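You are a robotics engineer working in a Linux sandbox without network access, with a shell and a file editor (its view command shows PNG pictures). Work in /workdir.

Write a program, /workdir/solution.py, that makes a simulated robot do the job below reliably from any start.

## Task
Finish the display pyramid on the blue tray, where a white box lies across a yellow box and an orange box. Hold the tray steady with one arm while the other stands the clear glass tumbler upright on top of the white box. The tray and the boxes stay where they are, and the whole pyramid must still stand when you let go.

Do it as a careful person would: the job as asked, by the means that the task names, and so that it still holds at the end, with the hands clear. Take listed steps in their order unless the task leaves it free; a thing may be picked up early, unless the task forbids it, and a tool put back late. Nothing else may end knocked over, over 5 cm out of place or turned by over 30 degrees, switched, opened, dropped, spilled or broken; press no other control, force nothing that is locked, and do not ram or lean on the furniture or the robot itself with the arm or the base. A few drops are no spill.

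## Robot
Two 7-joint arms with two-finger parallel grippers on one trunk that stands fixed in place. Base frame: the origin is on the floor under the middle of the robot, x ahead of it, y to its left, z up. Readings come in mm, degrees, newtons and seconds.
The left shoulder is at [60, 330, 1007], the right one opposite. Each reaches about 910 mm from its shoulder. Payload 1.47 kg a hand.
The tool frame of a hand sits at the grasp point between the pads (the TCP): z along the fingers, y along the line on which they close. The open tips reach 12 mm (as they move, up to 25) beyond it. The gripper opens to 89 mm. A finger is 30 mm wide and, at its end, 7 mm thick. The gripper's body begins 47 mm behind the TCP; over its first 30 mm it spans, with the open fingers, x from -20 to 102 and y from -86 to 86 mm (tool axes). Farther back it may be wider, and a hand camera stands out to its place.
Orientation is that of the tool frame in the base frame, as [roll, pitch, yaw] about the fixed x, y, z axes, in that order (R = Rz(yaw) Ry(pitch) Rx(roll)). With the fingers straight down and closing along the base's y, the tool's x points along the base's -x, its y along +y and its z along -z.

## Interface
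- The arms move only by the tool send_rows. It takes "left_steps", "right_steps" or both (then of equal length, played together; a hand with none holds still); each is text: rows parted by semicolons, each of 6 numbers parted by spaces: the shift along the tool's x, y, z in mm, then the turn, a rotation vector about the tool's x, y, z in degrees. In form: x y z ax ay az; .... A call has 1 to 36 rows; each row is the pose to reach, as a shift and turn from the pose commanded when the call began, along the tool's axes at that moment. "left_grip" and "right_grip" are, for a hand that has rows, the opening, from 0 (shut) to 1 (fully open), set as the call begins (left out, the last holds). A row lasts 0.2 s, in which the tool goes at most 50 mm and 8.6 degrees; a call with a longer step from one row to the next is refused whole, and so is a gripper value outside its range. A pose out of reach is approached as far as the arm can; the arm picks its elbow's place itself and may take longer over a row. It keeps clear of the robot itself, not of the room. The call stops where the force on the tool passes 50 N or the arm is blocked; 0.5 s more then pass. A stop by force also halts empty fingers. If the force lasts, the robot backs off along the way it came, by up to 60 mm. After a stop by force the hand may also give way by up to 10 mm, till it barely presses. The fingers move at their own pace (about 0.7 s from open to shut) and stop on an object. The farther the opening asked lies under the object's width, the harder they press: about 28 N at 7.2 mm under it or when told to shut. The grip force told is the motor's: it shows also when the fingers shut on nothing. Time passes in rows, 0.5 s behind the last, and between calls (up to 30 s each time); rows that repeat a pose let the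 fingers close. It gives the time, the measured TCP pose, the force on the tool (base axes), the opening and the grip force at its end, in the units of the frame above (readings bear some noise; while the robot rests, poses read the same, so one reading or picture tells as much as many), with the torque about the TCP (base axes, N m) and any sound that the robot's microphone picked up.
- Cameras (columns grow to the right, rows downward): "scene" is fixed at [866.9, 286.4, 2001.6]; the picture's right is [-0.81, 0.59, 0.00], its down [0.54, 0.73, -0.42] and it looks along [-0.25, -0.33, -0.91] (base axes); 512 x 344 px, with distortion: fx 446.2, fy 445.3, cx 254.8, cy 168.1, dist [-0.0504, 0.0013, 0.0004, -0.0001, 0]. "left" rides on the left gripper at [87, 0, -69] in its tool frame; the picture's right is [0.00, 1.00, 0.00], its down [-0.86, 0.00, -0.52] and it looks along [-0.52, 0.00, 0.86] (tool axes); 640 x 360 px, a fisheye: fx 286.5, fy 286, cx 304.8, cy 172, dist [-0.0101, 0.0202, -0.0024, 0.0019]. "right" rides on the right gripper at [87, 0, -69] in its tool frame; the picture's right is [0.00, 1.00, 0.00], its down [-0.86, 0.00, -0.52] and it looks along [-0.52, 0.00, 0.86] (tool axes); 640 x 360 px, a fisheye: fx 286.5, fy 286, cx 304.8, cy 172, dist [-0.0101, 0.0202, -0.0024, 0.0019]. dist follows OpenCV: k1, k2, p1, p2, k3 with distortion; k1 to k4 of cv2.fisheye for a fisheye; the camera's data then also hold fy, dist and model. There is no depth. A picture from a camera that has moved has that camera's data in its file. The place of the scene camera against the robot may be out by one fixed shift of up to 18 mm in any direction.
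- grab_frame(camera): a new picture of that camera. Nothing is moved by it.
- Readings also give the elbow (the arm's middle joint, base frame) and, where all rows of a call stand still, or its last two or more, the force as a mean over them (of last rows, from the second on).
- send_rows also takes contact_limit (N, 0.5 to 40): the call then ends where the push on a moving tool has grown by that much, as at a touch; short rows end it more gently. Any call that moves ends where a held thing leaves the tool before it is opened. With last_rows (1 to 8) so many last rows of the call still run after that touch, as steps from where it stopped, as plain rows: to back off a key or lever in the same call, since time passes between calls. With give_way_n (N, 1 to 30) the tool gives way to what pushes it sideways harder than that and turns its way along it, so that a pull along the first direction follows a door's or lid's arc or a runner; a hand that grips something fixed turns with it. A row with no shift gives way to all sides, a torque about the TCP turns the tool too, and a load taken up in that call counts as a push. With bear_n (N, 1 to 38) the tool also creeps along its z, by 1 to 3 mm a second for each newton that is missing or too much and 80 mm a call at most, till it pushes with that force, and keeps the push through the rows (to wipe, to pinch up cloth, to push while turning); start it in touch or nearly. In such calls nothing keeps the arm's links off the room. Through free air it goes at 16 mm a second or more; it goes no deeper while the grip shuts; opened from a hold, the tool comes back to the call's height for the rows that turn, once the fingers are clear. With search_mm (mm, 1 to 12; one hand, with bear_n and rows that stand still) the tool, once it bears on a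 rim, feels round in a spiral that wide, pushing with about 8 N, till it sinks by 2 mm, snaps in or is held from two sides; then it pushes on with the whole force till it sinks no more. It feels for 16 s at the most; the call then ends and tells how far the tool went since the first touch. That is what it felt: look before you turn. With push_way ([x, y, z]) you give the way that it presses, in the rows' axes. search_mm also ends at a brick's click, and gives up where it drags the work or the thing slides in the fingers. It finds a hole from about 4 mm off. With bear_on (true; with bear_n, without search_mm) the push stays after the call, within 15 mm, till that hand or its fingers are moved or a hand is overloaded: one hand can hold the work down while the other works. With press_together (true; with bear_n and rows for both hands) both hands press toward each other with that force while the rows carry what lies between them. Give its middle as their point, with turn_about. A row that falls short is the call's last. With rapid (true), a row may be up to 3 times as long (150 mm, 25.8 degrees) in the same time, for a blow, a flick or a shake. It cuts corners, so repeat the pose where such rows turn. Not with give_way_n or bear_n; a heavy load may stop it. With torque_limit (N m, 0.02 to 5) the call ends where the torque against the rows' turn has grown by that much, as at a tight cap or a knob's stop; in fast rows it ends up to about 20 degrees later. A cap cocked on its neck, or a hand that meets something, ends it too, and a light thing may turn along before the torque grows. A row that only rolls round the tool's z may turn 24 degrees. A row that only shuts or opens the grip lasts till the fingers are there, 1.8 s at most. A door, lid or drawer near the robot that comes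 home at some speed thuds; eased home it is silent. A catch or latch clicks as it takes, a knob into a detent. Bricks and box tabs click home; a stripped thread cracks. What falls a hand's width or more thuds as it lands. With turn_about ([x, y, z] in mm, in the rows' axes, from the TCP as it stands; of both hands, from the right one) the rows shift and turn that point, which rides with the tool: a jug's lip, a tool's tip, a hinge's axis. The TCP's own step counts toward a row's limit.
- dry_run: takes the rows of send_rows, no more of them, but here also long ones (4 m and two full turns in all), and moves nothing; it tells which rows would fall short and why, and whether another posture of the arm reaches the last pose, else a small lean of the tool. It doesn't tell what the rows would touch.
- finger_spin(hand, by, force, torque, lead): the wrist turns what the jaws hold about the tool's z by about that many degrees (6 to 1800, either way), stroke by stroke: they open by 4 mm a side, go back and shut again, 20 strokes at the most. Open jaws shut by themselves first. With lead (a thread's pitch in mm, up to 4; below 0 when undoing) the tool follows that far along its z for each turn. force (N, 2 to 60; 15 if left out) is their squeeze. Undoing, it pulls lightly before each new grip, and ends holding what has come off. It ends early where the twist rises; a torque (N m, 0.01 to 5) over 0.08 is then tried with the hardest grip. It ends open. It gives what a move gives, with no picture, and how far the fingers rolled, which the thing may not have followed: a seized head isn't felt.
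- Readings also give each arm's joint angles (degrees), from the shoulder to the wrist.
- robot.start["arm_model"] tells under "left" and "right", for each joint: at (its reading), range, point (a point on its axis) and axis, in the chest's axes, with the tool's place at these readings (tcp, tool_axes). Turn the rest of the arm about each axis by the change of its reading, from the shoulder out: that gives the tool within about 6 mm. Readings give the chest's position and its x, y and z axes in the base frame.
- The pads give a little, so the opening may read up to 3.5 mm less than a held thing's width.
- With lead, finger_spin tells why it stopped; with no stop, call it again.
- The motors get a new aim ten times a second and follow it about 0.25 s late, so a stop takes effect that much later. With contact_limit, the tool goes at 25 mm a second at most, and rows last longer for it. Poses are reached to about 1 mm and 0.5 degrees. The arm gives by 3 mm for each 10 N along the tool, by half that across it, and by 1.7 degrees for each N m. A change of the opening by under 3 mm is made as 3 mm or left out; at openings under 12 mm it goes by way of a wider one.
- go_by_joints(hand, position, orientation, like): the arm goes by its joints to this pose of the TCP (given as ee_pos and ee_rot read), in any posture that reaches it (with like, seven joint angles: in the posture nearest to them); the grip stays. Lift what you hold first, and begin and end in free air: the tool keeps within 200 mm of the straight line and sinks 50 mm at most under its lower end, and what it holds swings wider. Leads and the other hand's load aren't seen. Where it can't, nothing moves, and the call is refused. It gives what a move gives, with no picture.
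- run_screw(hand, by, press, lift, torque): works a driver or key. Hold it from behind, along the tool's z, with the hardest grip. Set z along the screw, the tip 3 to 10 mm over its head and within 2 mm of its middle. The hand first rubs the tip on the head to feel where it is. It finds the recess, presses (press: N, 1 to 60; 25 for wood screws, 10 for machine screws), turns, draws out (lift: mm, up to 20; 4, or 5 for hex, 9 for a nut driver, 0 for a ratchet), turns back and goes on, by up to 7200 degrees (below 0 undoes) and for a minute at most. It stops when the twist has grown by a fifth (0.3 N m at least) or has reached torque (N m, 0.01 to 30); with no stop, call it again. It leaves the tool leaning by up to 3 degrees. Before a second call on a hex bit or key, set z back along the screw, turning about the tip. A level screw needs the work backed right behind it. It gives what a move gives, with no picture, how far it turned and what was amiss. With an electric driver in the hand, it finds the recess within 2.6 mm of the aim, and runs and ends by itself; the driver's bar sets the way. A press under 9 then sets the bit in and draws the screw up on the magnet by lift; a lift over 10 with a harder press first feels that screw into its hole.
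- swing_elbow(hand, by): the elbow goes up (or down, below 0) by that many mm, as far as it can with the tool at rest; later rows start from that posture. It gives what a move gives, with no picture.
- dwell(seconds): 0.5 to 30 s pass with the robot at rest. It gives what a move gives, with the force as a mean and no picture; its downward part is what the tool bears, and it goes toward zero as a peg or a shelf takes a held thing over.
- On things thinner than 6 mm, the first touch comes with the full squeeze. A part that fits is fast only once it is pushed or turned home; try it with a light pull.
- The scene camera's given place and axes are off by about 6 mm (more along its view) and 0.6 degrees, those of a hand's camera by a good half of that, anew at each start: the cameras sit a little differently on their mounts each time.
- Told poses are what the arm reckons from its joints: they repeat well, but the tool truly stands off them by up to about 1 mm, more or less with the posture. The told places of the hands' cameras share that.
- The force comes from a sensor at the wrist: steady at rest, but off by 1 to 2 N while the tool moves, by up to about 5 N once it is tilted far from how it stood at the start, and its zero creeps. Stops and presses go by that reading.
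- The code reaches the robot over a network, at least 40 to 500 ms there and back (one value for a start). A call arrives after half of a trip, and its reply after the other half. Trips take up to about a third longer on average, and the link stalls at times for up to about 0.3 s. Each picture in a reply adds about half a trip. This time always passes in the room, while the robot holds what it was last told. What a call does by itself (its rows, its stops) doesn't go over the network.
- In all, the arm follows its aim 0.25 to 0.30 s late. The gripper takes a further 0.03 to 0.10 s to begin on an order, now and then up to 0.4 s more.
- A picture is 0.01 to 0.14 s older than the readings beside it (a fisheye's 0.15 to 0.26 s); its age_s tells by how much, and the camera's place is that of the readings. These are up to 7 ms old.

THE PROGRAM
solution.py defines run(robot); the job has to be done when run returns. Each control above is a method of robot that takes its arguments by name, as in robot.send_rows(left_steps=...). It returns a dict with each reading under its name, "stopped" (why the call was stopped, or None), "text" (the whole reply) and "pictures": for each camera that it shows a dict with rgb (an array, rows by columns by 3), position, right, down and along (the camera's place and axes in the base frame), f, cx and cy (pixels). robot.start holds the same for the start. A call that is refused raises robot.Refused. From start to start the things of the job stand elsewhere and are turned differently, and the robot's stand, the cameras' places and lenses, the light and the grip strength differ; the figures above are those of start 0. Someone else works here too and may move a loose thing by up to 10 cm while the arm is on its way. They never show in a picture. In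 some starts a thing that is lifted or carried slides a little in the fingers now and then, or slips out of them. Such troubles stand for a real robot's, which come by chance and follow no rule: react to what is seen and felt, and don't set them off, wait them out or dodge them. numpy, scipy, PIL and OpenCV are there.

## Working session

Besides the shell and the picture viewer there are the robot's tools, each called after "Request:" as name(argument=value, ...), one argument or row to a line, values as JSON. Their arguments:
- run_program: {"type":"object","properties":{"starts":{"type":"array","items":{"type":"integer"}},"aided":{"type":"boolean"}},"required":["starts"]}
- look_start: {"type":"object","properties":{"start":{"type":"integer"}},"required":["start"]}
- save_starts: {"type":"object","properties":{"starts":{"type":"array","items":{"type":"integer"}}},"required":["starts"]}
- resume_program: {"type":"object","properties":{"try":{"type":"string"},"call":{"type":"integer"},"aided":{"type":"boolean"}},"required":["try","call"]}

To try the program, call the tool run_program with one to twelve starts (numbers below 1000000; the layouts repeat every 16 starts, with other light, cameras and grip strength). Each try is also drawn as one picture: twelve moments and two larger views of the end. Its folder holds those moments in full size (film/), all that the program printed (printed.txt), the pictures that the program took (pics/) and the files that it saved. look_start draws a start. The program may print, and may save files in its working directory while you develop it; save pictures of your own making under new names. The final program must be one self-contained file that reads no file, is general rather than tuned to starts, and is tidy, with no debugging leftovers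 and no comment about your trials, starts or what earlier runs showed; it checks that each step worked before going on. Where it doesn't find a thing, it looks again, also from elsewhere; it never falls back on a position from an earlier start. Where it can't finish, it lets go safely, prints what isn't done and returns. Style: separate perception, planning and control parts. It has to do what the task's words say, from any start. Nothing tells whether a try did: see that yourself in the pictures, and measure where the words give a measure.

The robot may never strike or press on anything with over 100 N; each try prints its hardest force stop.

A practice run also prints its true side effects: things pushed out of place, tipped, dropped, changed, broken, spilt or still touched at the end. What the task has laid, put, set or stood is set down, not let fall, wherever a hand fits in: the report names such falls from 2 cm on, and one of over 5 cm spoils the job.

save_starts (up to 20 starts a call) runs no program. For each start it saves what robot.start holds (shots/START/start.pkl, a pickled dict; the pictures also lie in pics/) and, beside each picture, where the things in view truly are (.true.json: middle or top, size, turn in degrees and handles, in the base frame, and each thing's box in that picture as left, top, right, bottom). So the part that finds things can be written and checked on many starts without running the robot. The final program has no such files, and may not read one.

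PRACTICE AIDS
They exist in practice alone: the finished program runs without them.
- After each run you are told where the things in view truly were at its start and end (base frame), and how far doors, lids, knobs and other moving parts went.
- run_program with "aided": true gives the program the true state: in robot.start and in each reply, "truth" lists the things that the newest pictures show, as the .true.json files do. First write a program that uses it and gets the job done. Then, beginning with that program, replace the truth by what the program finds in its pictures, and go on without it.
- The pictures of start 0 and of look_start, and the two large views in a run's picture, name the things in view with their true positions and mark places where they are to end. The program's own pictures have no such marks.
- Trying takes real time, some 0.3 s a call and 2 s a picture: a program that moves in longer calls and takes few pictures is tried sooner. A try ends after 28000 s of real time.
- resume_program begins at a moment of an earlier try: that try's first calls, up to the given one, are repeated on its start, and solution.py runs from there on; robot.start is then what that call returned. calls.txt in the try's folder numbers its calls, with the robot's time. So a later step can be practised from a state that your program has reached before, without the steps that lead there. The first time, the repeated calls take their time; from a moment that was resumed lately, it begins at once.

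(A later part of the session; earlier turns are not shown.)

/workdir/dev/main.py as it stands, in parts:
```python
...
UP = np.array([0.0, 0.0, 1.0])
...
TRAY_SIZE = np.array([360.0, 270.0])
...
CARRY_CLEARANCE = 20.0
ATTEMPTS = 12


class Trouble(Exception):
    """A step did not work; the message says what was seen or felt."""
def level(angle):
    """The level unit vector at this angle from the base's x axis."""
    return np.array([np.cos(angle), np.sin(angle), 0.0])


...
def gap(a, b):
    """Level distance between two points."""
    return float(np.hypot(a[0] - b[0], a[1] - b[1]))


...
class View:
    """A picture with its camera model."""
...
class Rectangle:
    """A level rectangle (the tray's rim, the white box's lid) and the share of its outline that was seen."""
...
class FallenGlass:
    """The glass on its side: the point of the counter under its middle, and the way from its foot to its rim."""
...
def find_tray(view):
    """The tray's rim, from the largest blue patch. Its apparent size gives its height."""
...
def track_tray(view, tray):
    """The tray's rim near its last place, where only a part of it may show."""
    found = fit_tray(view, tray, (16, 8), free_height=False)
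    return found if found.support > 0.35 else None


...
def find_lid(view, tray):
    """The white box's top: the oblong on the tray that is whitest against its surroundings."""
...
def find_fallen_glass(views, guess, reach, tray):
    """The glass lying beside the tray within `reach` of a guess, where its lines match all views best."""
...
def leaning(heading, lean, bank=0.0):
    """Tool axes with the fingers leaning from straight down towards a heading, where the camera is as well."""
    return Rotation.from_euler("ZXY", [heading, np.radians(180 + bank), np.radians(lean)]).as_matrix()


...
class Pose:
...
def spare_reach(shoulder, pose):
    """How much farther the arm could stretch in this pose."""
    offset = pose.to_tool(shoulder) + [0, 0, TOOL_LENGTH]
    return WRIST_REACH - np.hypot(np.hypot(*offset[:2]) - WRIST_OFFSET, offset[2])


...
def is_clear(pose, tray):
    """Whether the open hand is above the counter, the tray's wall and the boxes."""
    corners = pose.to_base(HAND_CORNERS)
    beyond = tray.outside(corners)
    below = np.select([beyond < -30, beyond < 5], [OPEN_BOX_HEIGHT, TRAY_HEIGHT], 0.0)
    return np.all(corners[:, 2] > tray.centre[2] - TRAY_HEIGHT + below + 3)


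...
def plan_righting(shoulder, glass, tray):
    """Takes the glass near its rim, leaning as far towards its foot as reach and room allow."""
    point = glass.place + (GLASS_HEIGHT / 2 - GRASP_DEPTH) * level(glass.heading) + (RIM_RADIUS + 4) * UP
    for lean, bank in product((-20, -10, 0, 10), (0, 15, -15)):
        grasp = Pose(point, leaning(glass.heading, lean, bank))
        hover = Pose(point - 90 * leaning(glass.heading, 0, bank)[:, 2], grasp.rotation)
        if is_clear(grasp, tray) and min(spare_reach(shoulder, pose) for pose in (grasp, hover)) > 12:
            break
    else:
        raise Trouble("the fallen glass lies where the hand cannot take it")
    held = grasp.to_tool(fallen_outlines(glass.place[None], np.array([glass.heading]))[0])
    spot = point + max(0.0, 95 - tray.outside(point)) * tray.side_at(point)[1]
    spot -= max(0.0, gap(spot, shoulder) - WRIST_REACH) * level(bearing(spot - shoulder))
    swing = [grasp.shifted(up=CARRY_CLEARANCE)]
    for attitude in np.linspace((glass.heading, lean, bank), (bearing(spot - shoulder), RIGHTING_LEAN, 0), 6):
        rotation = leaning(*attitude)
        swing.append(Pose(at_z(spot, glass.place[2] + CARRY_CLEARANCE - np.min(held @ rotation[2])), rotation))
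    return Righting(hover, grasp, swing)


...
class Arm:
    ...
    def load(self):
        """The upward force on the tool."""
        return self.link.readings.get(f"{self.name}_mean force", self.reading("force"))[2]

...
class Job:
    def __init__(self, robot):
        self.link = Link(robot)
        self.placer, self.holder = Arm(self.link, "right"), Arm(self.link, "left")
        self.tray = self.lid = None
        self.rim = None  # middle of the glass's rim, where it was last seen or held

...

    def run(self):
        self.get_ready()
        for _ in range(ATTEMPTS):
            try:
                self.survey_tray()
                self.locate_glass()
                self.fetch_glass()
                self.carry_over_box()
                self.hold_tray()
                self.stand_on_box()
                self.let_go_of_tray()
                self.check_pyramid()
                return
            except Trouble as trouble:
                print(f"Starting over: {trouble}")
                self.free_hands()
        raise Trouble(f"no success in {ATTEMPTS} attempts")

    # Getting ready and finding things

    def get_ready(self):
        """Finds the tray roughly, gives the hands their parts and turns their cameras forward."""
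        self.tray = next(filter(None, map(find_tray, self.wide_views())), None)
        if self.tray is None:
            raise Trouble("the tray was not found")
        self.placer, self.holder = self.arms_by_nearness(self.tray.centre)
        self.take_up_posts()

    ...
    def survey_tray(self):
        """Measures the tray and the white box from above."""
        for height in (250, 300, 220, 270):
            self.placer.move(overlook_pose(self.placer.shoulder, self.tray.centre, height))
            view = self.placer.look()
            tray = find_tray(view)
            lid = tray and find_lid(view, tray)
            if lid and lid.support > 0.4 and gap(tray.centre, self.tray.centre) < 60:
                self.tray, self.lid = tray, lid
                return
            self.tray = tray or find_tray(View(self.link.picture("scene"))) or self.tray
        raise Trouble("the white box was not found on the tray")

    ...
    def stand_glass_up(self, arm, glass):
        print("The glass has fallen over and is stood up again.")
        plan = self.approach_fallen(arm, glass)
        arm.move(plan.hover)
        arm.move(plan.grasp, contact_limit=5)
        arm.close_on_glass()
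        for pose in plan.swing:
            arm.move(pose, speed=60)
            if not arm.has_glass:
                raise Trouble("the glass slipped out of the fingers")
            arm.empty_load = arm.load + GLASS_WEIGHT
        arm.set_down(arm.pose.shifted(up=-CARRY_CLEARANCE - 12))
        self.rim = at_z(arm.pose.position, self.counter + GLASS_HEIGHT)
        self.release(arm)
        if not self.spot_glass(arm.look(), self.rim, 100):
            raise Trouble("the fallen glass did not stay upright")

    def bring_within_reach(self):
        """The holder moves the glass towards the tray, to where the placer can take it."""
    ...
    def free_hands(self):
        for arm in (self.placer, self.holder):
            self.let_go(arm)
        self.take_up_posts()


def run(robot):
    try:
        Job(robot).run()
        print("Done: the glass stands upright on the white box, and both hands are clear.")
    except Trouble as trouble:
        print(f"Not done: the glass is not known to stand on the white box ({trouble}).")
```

View /workdir/runs/018_start52002/film.png

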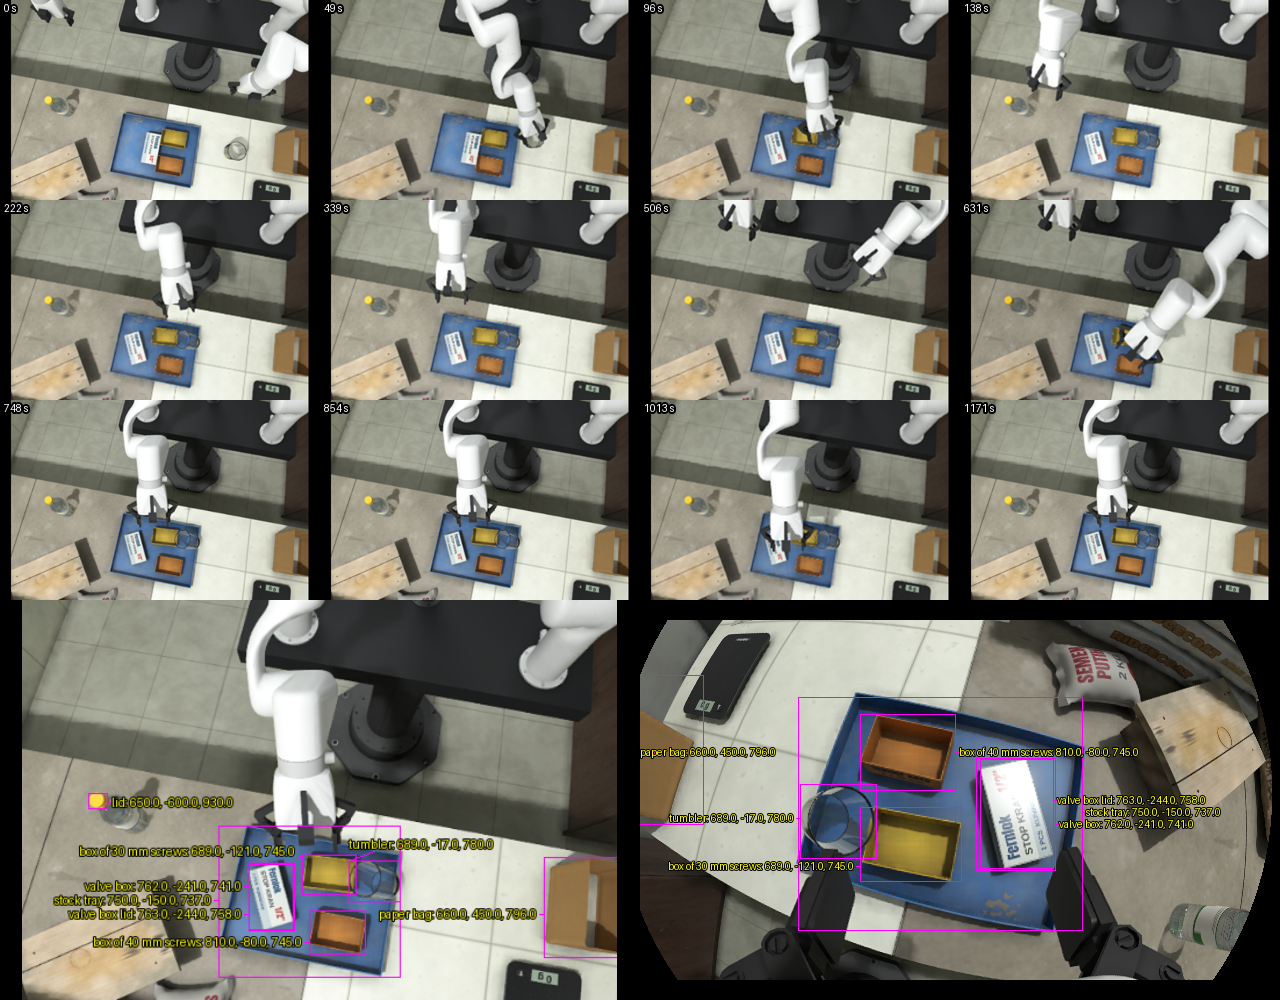

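View /workdir/runs/018_start52011/film.png

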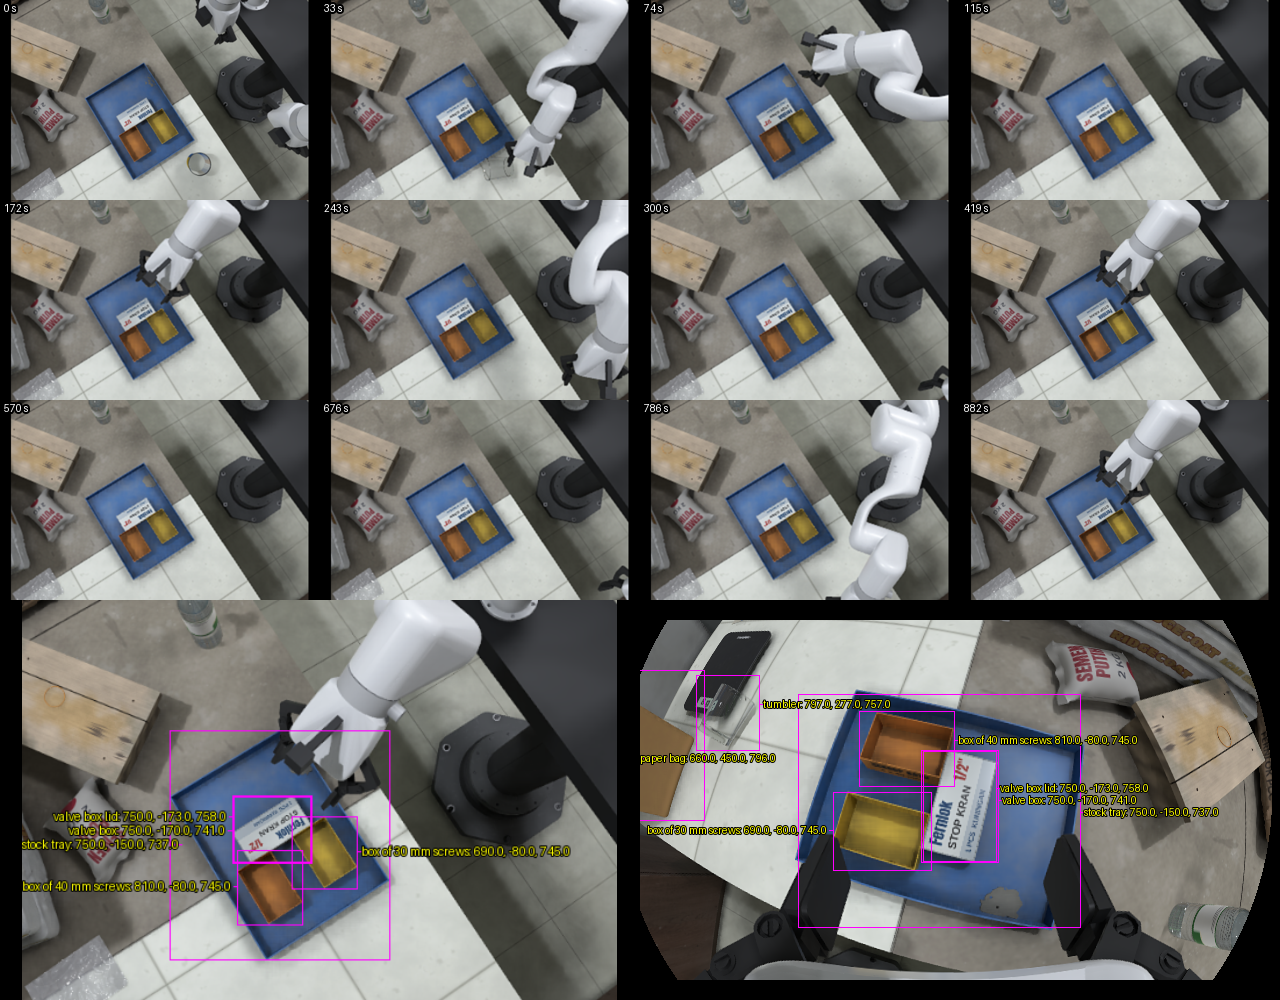

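```bash
cd /workdir && ls runs/018_start52002 runs/018_start52002/pics | head -60; head -60 runs/018_start52002/calls.txt | cut -c1-200; echo; head -30 runs/018_start52011/calls.txt | cut -c1-200
```

```text
runs/018_start52002:
calls.txt
film
film.png
pics
printed.txt
solution.py

runs/018_start52002/pics:
000_left.json
000_left.png
000_right.json
000_right.png
000_scene.json
000_scene.png
008_right.json
008_right.png
009_scene.json
009_scene.png
011_right.json
011_right.png
014_right.json
014_right.png
016_right.json
016_right.png
019_right.json
019_right.png
021_right.json
021_right.png
024_right.json
024_right.png
025_right.json
025_right.png
027_right.json
027_right.png
028_right.json
028_right.png
031_right.json
031_right.png
044_right.json
044_right.png
045_scene.json
045_scene.png
047_right.json
047_right.png
050_right.json
050_right.png
052_right.json
052_right.png
055_right.json
055_right.png
058_right.json
058_right.png
059_right.json
059_right.png
061_right.json
061_right.png
062_right.json
062_right.png
073_right.json
1 1.8 s send_rows
2 6.0 s go_by_joints
3 7.7 s send_rows
4 11.4 s go_by_joints
5 13.1 s send_rows
6 13.5 s grab_frame
7 14.4 s grab_frame
8 18.5 s send_rows
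9 18.9 s grab_frame
10 21.4 s send_rows
11 21.7 s grab_frame
12 24.1 s send_rows
13 24.4 s grab_frame
14 29.0 s send_rows
15 29.4 s grab_frame
16 32.0 s send_rows
17 32.4 s grab_frame
18 35.0 s send_rows
19 35.4 s grab_frame
20 36.3 s grab_frame
21 38.9 s send_rows
22 39.2 s grab_frame
23 40.1 s grab_frame
24 42.8 s send_rows
25 43.1 s grab_frame
26 48.5 s send_rows
27 50.0 s send_rows
28 51.5 s send_rows
29 53.4 s send_rows
30 56.0 s send_rows
31 58.7 s send_rows
32 59.8 s go_by_joints
33 62.2 s go_by_joints
34 64.7 s send_rows
35 65.0 s grab_frame
36 65.7 s grab_frame
37 69.2 s send_rows
38 69.6 s grab_frame
39 72.1 s send_rows
40 72.5 s grab_frame
41 77.1 s send_rows
42 77.5 s grab_frame
43 80.1 s send_rows
44 80.4 s grab_frame
45 83.1 s send_rows
46 83.4 s grab_frame
47 84.3 s grab_frame
48 86.9 s send_rows
49 87.3 s grab_frame
50 88.2 s grab_frame
51 91.0 s send_rows
52 93.0 s send_rows
53 95.5 s send_rows
54 97.6 s send_rows
55 98.8 s go_by_joints
56 101.0 s go_by_joints
57 103.5 s send_rows
58 103.9 s grab_frame
59 104.6 s grab_frame
60 105.4 s grab_frame

1 1.5 s send_rows
2 5.5 s go_by_joints
3 7.0 s send_rows
4 10.7 s go_by_joints
5 12.3 s send_rows
6 12.5 s grab_frame
7 13.3 s grab_frame
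8 16.9 s send_rows
9 17.2 s grab_frame
10 19.6 s send_rows
11 19.8 s grab_frame
12 24.3 s send_rows
13 24.6 s grab_frame
14 26.8 s send_rows
15 27.0 s grab_frame
16 29.5 s send_rows
17 29.7 s grab_frame
18 30.5 s grab_frame
19 32.6 s send_rows
20 34.4 s send_rows
21 36.9 s send_rows
22 38.9 s send_rows
23 39.9 s go_by_joints
24 41.4 s go_by_joints
25 43.0 s send_rows
26 43.2 s grab_frame
27 43.8 s grab_frame
28 44.5 s grab_frame
29 45.8 s grab_frame
30 48.0 s send_rows
```

```bash
cd /workdir && cat runs/018_start52010/calls.txt | tr '\n' ';' | sed 's/send_rows/R/g;s/grab_frame/g/g;s/go_by_joints/J/g'; echo; ls runs/018_start52010/pics | grep png | tr '\n' ' '; echo; ls runs/018_start52011/pics | grep png | head -40| tr '\n' ' '; cat > dev/t11.py <<'EOF'
import sys; sys.path.insert(0,'/workdir/dev')
from main import *
import json,glob
from PIL import Image
np.set_printoptions(precision=1,suppress=True)
def view(f):
    d=json.load(open(f[:-4]+'.json')); d['rgb']=np.array(Image.open(f).convert('RGB')); return View(d)
if __name__=='__main__':
    fs=sorted(glob.glob('/workdir/runs/018_start52010/pics/*_right.png')); tray=None
    for f in fs[1:]:
        v=view(f)
        if tray is None: tray=find_tray(v)
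        t=track_tray(v,tray); l=t and find_lid(v,t)
        print(f[-13:],v.eye,t and t.centre,l and (l.centre,round(np.degrees(l.yaw),1),round(l.support,2)))
    fs=sorted(glob.glob('/workdir/runs/018_start52011/pics/*_left.png'))[2:10]
    tray=Rectangle(np.array([750,-150,755.]),np.pi/2,TRAY_SIZE)
    g=find_fallen_glass([view(f) for f in fs],FallenGlass(np.array([654,103,720.]),0.),280,tray); print(g, np.degrees(g.heading))
    sh=np.array([60,330,1007.]); point=g.place+26*level(g.heading)+42*UP
    for lean,bank in product((-20,-10,0,10,20),(0,15,-15,28,-28)):
        gr=Pose(point,leaning(g.heading,lean,bank)); hv=Pose(point-90*leaning(g.heading,0,bank)[:,2],gr.rotation)
        print(lean,bank,is_clear(gr,tray),round(spare_reach(sh,gr)),round(spare_reach(sh,hv)),end=' | ')
EOF
python dev/t11.py
```

```text
1 1.6 s R;2 5.7 s J;3 9.2 s J;4 10.6 s R;5 10.7 s g;6 11.2 s g;7 15.8 s R;8 15.8 s g;9 17.9 s R;10 18.0 s g;11 22.1 s R;12 22.2 s g;13 24.2 s R;14 24.3 s g;15 26.5 s R;16 26.6 s g;17 27.1 s g;18 30.5 s R;19 30.6 s g;20 33.5 s R;21 35.7 s R;22 38.0 s R;23 38.8 s J;24 41.0 s J;25 43.2 s R;26 43.3 s g;27 43.6 s g;28 46.8 s R;29 46.9 s g;30 49.0 s R;31 49.1 s g;32 53.2 s R;33 53.3 s g;34 55.3 s R;35 55.4 s g;36 57.6 s R;37 57.7 s g;38 58.1 s g;39 60.3 s R;40 60.4 s g;41 60.9 s g;42 64.9 s R;43 65.0 s g;44 65.3 s g;45 67.1 s R;46 67.2 s g;47 72.7 s R;48 72.8 s g;49 74.7 s R;50 74.8 s g;51 77.3 s R;52 79.1 s R;53 79.2 s g;54 79.5 s g;55 82.3 s R;56 82.4 s g;57 82.7 s g;58 85.4 s R;59 85.5 s g;60 88.4 s R;61 89.6 s R;62 90.8 s R;63 90.9 s g;64 92.9 s R;65 95.3 s R;66 97.0 s R;67 98.8 s R;68 100.6 s R;69 102.8 s R;70 106.0 s J;71 106.1 s g;72 107.8 s R;
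000_left.png 000_right.png 000_scene.png 006_right.png 008_scene.png 010_right.png 013_right.png 015_right.png 018_right.png 020_right.png 021_right.png 024_right.png 033_right.png 034_scene.png 036_right.png 039_right.png 041_right.png 044_right.png 046_right.png 047_right.png 049_right.png 051_right.png 053_right.png 054_right.png 057_left.png 060_right.png 062_left.png 066_right.png 067_right.png 069_right.png 070_right.png 073_right.png 078_right.png 088_right.png 
000_left.png 000_right.png 000_scene.png 008_right.png 009_scene.png 011_right.png 014_right.png 016_right.png 019_right.png 021_right.png 022_right.png 032_right.png 033_scene.png 034_right.png 035_left.png 040_left.png 043_left.png 045_left.png 048_left.png 051_left.png 054_left.png 056_left.png 059_left.png 068_right.png 069_scene.png 070_right.png 071_left.png 076_left.png 079_left.png 081_left.png 084_left.png 087_left.png 089_left.png 092_left.png 094_left.png 103_right.png 104_scene.png 105_right.png 106_left.png 111_left.png 006_right.png [ 624.4 -160.8 1124.2] [ 703.3 -149.6  746.1] (array([ 703. , -169.2,  750.1]), np.float64(180.5), np.float64(1.0))
010_right.png [ 522.7  264.8 1041.2] None None
013_right.png [539.6 267.8 956.2] None None
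015_right.png [570.7 304.3 901.4] None None
018_right.png [570.7 304.3 901.5] None None
020_right.png [571.7 304.8 921.2] None None
021_right.png [571.7 304.8 921.1] None None
024_right.png [631.7  95.5 923.9] None None
033_right.png [ 628.  -170.9 1114.1] [ 703.3 -149.5  746.1] (array([ 703. , -169.3,  750.1]), np.float64(180.6), np.float64(1.0))
036_right.png [ 579.    69.6 1040.7] [ 704.2 -152.4  746.1] (array([ 704.1, -167.8,  750.1]), np.float64(180.7), np.float64(0.56))
039_right.png [601.1  72.5 955.9] [ 704.4 -156.4  746.1] (array([ 704.9, -168.9,  750.1]), np.float64(180.9), np.float64(0.54))
041_right.png [640.1  99.8 901.3] None None
044_right.png [640.   99.9 901.4] None None
046_right.png [639.4 100.3 921.5] None None
047_right.png [639.4 100.4 921.6] None None
049_right.png [638.9 101.6 971.1] None None
051_right.png [638.9 101.6 971. ] None None
053_right.png [ 707.6 -167.5  970.6] [ 703.  -150.9  746.1] (array([ 704.6, -178.1,  750.1]), np.float64(183.8), np.float64(0.62))
054_right.png [ 707.6 -167.4  970.6] [ 702.9 -151.1  746.1] (array([ 704.6, -178.5,  750.1]), np.float64(183.5), np.float64(0.59))
060_right.png [ 710.8 -175.5  975.9] [ 703.1 -151.   746.1] (array([ 702.1, -169. ,  750.1]), np.float64(172.8), np.float64(0.29))
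066_right.png [ 710.7 -175.5  975.9] [ 703.  -151.1  746.1] (array([ 702.1, -169.8,  750.1]), np.float64(172.3), np.float64(0.3))
067_right.png [ 710.7 -175.5  975.9] [ 703.  -151.1  746.1] (array([ 701.2, -169. ,  750.1]), np.float64(173.3), np.float64(0.32))
069_right.png [ 706.9 -177.8 1012.3] [ 702.7 -150.8  746.1] (array([ 705.1, -178.4,  750.1]), np.float64(184.0), np.float64(0.69))
070_right.png [ 707.  -177.8 1012.5] [ 703.4 -150.7  746.1] (array([ 704.9, -178.6,  750.1]), np.float64(184.0), np.float64(0.65))
073_right.png [ 709.7 -175.1  977. ] [ 703.1 -151.1  746.1] (array([ 704.7, -179. ,  750.1]), np.float64(183.8), np.float64(0.52))
078_right.png [ 709.6 -176.2  961.7] [ 702.9 -151.2  746.1] (array([ 718.5, -189.9,  750.1]), np.float64(233.0), np.float64(0.24))
088_right.png [ 639.2 -193.5 1076.1] [ 703.2 -150.1  746.1] (array([ 704.2, -178.1,  750.1]), np.float64(183.4), np.float64(0.72))
FallenGlass(place=array([795., 276., 720.]), heading=np.float64(-0.20943951023931953)) -12.0
-20 0 True -126 -133 | -20 15 True -121 -126 | -20 -15 True -137 -147 | -20 28 False -121 -125 | -20 -28 False -149 -164 | -10 0 True -82 -88 | -10 15 True -76 -81 | -10 -15 True -92 -103 | -10 28 True -76 -80 | -10 -28 True -106 -121 | 0 0 True -38 -44 | 0 15 True -32 -36 | 0 -15 True -49 -59 | 0 28 True -32 -36 | 0 -28 True -62 -78 | 10 0 True 3 -1 | 10 15 True 9 7 | 10 -15 True -7 -16 | 10 28 True 9 8 | 10 -28 True -21 -35 | 20 0 True 40 39 | 20 15 True 45 47 | 20 -15 True 30 24 | 20 28 False 45 47 | 20 -28 False 18 6 | 
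```

```bash
cd /workdir && cp dev/main.py dev/main_v6.py && python - <<'EOF'
p='dev/main.py'; s=open(p).read()
def rep(a,b):
    global s
    assert s.count(a)==1,(s.count(a),a)
    s=s.replace(a,b)
rep('ATTEMPTS = 12\n','TOLERATED_SHIFT = 25.0\nATTEMPTS = 12\nSEARCHES = 4\n')
rep('product((-20, -10, 0, 10), (0, 15, -15))','product((-20, -10, 0, 10, 20), (0, 15, -15, 25, -25))')
a=s.index('    def run(self):'); b=s.index('    # Getting ready and finding things')
s=s[:a]+'''    def run(self):
        self.get_ready()
        for _ in range(ATTEMPTS):
            if not any(self.attempt(self.survey_tray, self.locate_glass) for _ in range(SEARCHES)):
                raise Trouble("the glass is not on the white box, for it or the box could not be found or stood up")
            if self.attempt(self.fetch_glass, self.carry_over_box, self.hold_tray, self.stand_on_box,
                            self.let_go_of_tray, self.check_pyramid):
                break
        else:
            raise Trouble(f"the glass is not known to stand on the white box after {ATTEMPTS} attempts")
        shift = gap(self.lid.centre, self.first_lid.centre)
        if shift > TOLERATED_SHIFT:
            raise Trouble(f"the glass stands on the white box, but the box is {shift:.0f} mm out of place")

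    def attempt(self, *steps):
        """Takes steps in their order and tells whether all of them worked. If one fails, the hands are freed."""
        try:
            for step in steps:
                step()
        except Trouble as trouble:
            print(f"Starting over: {trouble}")
            self.free_hands()
            return False
        return True

'''+s[b:]
rep('        self.tray = self.lid = None\n','        self.tray = self.lid = self.first_lid = None\n')
rep('''                self.tray, self.lid = tray, lid
''','''                self.tray, self.lid, self.first_lid = tray, lid, self.first_lid or lid
''')
rep('''        print("The glass has fallen over and is stood up again.")
''','')
rep('''            raise Trouble("the fallen glass did not stay upright")
''','''            raise Trouble("the fallen glass did not stay upright")
        print("The glass had fallen over and has been stood up again.")
''')
rep('''            raise Trouble("the tray was not found")''','''            raise Trouble("the tray was not found, so the glass is not on the white box")''')
rep('''        print(f"Not done: the glass is not known to stand on the white box ({trouble}).")''','''        print(f"Not done: {trouble}.")''')
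open(p,'w').write(s)
EOF
cat > dev/resume.py <<'EOF'


def run(robot):
    """dev only: goes on from a moment of an earlier try, with that start's saved first readings"""
    import pickle
    class Saved:
        Refused = robot.Refused
        start = pickle.load(open("/workdir/shots/52011/start.pkl", "rb"))
        def __getattr__(self, name): return getattr(robot, name)
    job = Job(Saved()); job.link.readings = robot.start
    job.rim = np.array([654, 103, 812.])
    try:
        job.run(); print("Done")
    except Trouble as t:
        print("Not done", t)
EOF
cat dev/main.py dev/resume.py > solution.py; python -c "import solution"; awk 'length>120{print FNR": "length}' dev/main.py
```

```text
(no output)
```

Request:
save_starts(
  starts=[52011],
)

```text
shots/52011: start.pkl, pics/000_scene.true.json, pics/000_right.true.json, pics/000_left.true.json
```

```bash
cd /workdir && ls && ls runs | tail -30 && wc -l dev/main.py && cat dev/resume.py && cat runs/018_start52011/calls.txt
```

```text
dev
pics
runs
shots
solution.py
start0
016_start1009
016_start1010
016_start1011
017_start0
017_start12
017_start15
018_start52000
018_start52001
018_start52002
018_start52003
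018_start52004
018_start52005
018_start52006
018_start52007
018_start52008
018_start52009
018_start52010
018_start52011
019_start143068
019_start260871
019_start374189
019_start405930
019_start52012
019_start52013
019_start52014
019_start52015
019_start599742
019_start731204
019_start88417
019_start917355
1085 dev/main.py


def run(robot):
    """dev only: goes on from a moment of an earlier try, with that start's saved first readings"""
    import pickle
    class Saved:
        Refused = robot.Refused
        start = pickle.load(open("/workdir/shots/52011/start.pkl", "rb"))
        def __getattr__(self, name): return getattr(robot, name)
    job = Job(Saved()); job.link.readings = robot.start
    job.rim = np.array([654, 103, 812.])
    try:
        job.run(); print("Done")
    except Trouble as t:
        print("Not done", t)
1 1.5 s send_rows
2 5.5 s go_by_joints
3 7.0 s send_rows
4 10.7 s go_by_joints
5 12.3 s send_rows
6 12.5 s grab_frame
7 13.3 s grab_frame
8 16.9 s send_rows
9 17.2 s grab_frame
10 19.6 s send_rows
11 19.8 s grab_frame
12 24.3 s send_rows
13 24.6 s grab_frame
14 26.8 s send_rows
15 27.0 s grab_frame
16 29.5 s send_rows
17 29.7 s grab_frame
18 30.5 s grab_frame
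19 32.6 s send_rows
20 34.4 s send_rows
21 36.9 s send_rows
22 38.9 s send_rows
23 39.9 s go_by_joints
24 41.4 s go_by_joints
25 43.0 s send_rows
26 43.2 s grab_frame
27 43.8 s grab_frame
28 44.5 s grab_frame
29 45.8 s grab_frame
30 48.0 s send_rows
31 50.2 s go_by_joints
32 53.8 s send_rows
33 54.0 s grab_frame
34 56.9 s send_rows
35 57.1 s grab_frame
36 61.3 s send_rows
37 61.6 s grab_frame
38 67.0 s send_rows
39 67.3 s grab_frame
40 73.9 s send_rows
41 74.1 s grab_frame
42 79.3 s send_rows
43 79.6 s grab_frame
44 83.6 s send_rows
45 83.8 s grab_frame
46 86.8 s send_rows
47 87.1 s grab_frame
48 96.2 s send_rows
49 99.4 s send_rows
50 101.2 s send_rows
51 104.4 s go_by_joints
52 106.5 s go_by_joints
53 108.1 s send_rows
54 108.3 s grab_frame
55 108.8 s grab_frame
56 109.5 s grab_frame
57 110.8 s grab_frame
58 112.7 s send_rows
59 114.9 s go_by_joints
60 118.7 s send_rows
61 119.0 s grab_frame
62 122.0 s send_rows
63 122.2 s grab_frame
64 126.4 s send_rows
65 126.7 s grab_frame
66 132.2 s send_rows
67 132.4 s grab_frame
68 139.2 s send_rows
69 139.4 s grab_frame
70 144.1 s send_rows
71 144.3 s grab_frame
72 148.3 s send_rows
73 148.6 s grab_frame
74 151.6 s send_rows
75 151.8 s grab_frame
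76 161.9 s send_rows
77 165.1 s send_rows
78 166.9 s send_rows
79 170.1 s go_by_joints
80 172.1 s go_by_joints
81 173.7 s send_rows
82 174.0 s grab_frame
83 174.5 s grab_frame
84 175.2 s grab_frame
85 176.5 s grab_frame
86 178.5 s send_rows
87 180.7 s go_by_joints
88 184.5 s send_rows
89 184.7 s grab_frame
90 187.7 s send_rows
91 188.0 s grab_frame
92 192.2 s send_rows
93 192.5 s grab_frame
94 197.9 s send_rows
95 198.2 s grab_frame
96 205.0 s send_rows
97 205.2 s grab_frame
98 209.9 s send_rows
99 210.2 s grab_frame
100 214.2 s send_rows
101 214.4 s grab_frame
102 217.4 s send_rows
103 217.7 s grab_frame
104 226.8 s send_rows
105 229.5 s go_by_joints
106 234.7 s send_rows
107 234.9 s grab_frame
108 238.0 s send_rows
109 238.2 s grab_frame
110 242.7 s send_rows
111 242.9 s grab_frame
112 255.3 s send_rows
113 256.6 s send_rows
114 257.6 s go_by_joints
115 259.0 s send_rows
116 262.2 s go_by_joints
117 263.8 s send_rows
118 264.0 s grab_frame
119 264.6 s grab_frame
120 265.3 s grab_frame
121 266.4 s grab_frame
122 268.4 s send_rows
123 270.6 s go_by_joints
124 274.2 s send_rows
125 274.4 s grab_frame
126 277.5 s send_rows
127 277.7 s grab_frame
128 281.9 s send_rows
129 282.2 s grab_frame
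130 287.6 s send_rows
131 287.9 s grab_frame
132 294.7 s send_rows
133 294.9 s grab_frame
134 299.6 s send_rows
135 299.9 s grab_frame
136 303.9 s send_rows
137 304.1 s grab_frame
138 307.1 s send_rows
139 307.4 s grab_frame
140 316.6 s send_rows
141 319.2 s go_by_joints
142 324.4 s send_rows
143 324.7 s grab_frame
144 327.7 s send_rows
145 328.0 s grab_frame
146 332.4 s send_rows
147 332.7 s grab_frame
148 344.4 s send_rows
149 345.6 s send_rows
150 346.6 s go_by_joints
151 347.9 s send_rows
152 350.9 s go_by_joints
153 352.5 s send_rows
154 352.7 s grab_frame
155 353.3 s grab_frame
156 354.0 s grab_frame
157 355.3 s grab_frame
158 357.2 s send_rows
159 359.3 s go_by_joints
160 363.1 s send_rows
161 363.3 s grab_frame
162 366.4 s send_rows
163 366.6 s grab_frame
164 370.9 s send_rows
165 371.1 s grab_frame
166 376.6 s send_rows
167 376.8 s grab_frame
168 383.6 s send_rows
169 383.9 s grab_frame
170 388.6 s send_rows
171 388.8 s grab_frame
172 392.9 s send_rows
173 393.1 s grab_frame
174 396.1 s send_rows
175 396.4 s grab_frame
176 406.2 s send_rows
177 409.4 s send_rows
178 411.2 s send_rows
179 414.4 s go_by_joints
180 416.4 s go_by_joints
181 418.0 s send_rows
182 418.3 s grab_frame
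183 418.9 s grab_frame
184 419.5 s grab_frame
185 420.9 s grab_frame
186 422.8 s send_rows
187 424.9 s go_by_joints
188 428.7 s send_rows
189 428.9 s grab_frame
190 431.9 s send_rows
191 432.2 s grab_frame
192 436.4 s send_rows
193 436.7 s grab_frame
194 442.1 s send_rows
195 442.4 s grab_frame
196 449.1 s send_rows
197 449.4 s grab_frame
198 454.1 s send_rows
199 454.3 s grab_frame
200 458.3 s send_rows
201 458.6 s grab_frame
202 461.6 s send_rows
203 461.9 s grab_frame
204 470.7 s send_rows
205 473.4 s go_by_joints
206 478.6 s send_rows
207 478.9 s grab_frame
208 481.9 s send_rows
209 482.1 s grab_frame
210 486.6 s send_rows
211 486.8 s grab_frame
212 498.6 s send_rows
213 499.8 s send_rows
214 500.8 s go_by_joints
215 502.1 s send_rows
216 505.9 s go_by_joints
217 508.3 s send_rows
218 508.6 s grab_frame
219 509.1 s grab_frame
220 509.8 s grab_frame
221 511.0 s grab_frame
222 513.0 s send_rows
223 515.0 s go_by_joints
224 518.8 s send_rows
225 519.0 s grab_frame
226 522.0 s send_rows
227 522.3 s grab_frame
228 526.5 s send_rows
229 526.8 s grab_frame
230 532.2 s send_rows
231 532.5 s grab_frame
232 539.2 s send_rows
233 539.5 s grab_frame
234 544.2 s send_rows
235 544.4 s grab_frame
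236 548.4 s send_rows
237 548.7 s grab_frame
238 551.7 s send_rows
239 552.0 s grab_frame
240 561.9 s send_rows
241 565.1 s send_rows
242 566.9 s send_rows
243 570.0 s go_by_joints
244 572.1 s go_by_joints
245 573.7 s send_rows
246 574.0 s grab_frame
247 574.5 s grab_frame
248 575.1 s grab_frame
249 576.4 s grab_frame
250 578.4 s send_rows
251 580.4 s go_by_joints
252 584.2 s send_rows
253 584.5 s grab_frame
254 587.5 s send_rows
255 587.7 s grab_frame
256 591.9 s send_rows
257 592.1 s grab_frame
258 597.5 s send_rows
259 597.8 s grab_frame
260 604.3 s send_rows
261 604.6 s grab_frame
262 609.2 s send_rows
263 609.5 s grab_frame
264 613.5 s send_rows
265 613.8 s grab_frame
266 616.8 s send_rows
267 617.0 s grab_frame
268 626.0 s send_rows
269 629.2 s send_rows
270 631.0 s send_rows
271 634.2 s go_by_joints
272 637.0 s go_by_joints
273 639.5 s send_rows
274 639.7 s grab_frame
275 640.2 s grab_frame
276 640.9 s grab_frame
277 642.2 s grab_frame
278 644.1 s send_rows
279 647.0 s go_by_joints
280 650.8 s send_rows
281 651.0 s grab_frame
282 654.0 s send_rows
283 654.3 s grab_frame
284 658.5 s send_rows
285 658.7 s grab_frame
286 664.2 s send_rows
287 664.4 s grab_frame
288 671.2 s send_rows
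289 671.5 s grab_frame
290 676.1 s send_rows
291 676.4 s grab_frame
292 680.4 s send_rows
293 680.6 s grab_frame
294 683.6 s send_rows
295 683.9 s grab_frame
296 693.6 s send_rows
297 696.8 s send_rows
298 698.6 s send_rows
299 701.8 s go_by_joints
300 703.8 s go_by_joints
301 705.4 s send_rows
302 705.7 s grab_frame
303 706.2 s grab_frame
304 706.9 s grab_frame
305 708.2 s grab_frame
306 710.1 s send_rows
307 712.1 s go_by_joints
308 715.7 s send_rows
309 716.0 s grab_frame
310 719.0 s send_rows
311 719.2 s grab_frame
312 723.4 s send_rows
313 723.7 s grab_frame
314 729.1 s send_rows
315 729.4 s grab_frame
316 736.1 s send_rows
317 736.4 s grab_frame
318 741.0 s send_rows
319 741.3 s grab_frame
320 745.3 s send_rows
321 745.5 s grab_frame
322 748.5 s send_rows
323 748.8 s grab_frame
324 757.0 s send_rows
325 759.7 s go_by_joints
326 765.7 s send_rows
327 766.0 s grab_frame
328 769.0 s send_rows
329 769.3 s grab_frame
330 773.7 s send_rows
331 774.0 s grab_frame
332 786.2 s send_rows
333 787.4 s send_rows
334 788.4 s go_by_joints
335 789.8 s send_rows
336 792.9 s go_by_joints
337 794.5 s send_rows
338 794.7 s grab_frame
339 795.2 s grab_frame
340 795.9 s grab_frame
341 797.1 s grab_frame
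342 799.0 s send_rows
343 801.2 s go_by_joints
344 805.0 s send_rows
345 805.3 s grab_frame
346 808.3 s send_rows
347 808.5 s grab_frame
348 812.7 s send_rows
349 813.0 s grab_frame
350 818.4 s send_rows
351 818.7 s grab_frame
352 825.5 s send_rows
353 825.7 s grab_frame
354 830.4 s send_rows
355 830.6 s grab_frame
356 834.6 s send_rows
357 834.8 s grab_frame
358 837.8 s send_rows
359 838.1 s grab_frame
360 846.9 s send_rows
361 849.6 s go_by_joints
362 854.8 s send_rows
363 855.0 s grab_frame
364 858.1 s send_rows
365 858.3 s grab_frame
366 862.7 s send_rows
367 863.0 s grab_frame
368 874.3 s send_rows
369 875.5 s send_rows
370 876.7 s go_by_joints
371 878.1 s send_rows
372 881.8 s go_by_joints
```

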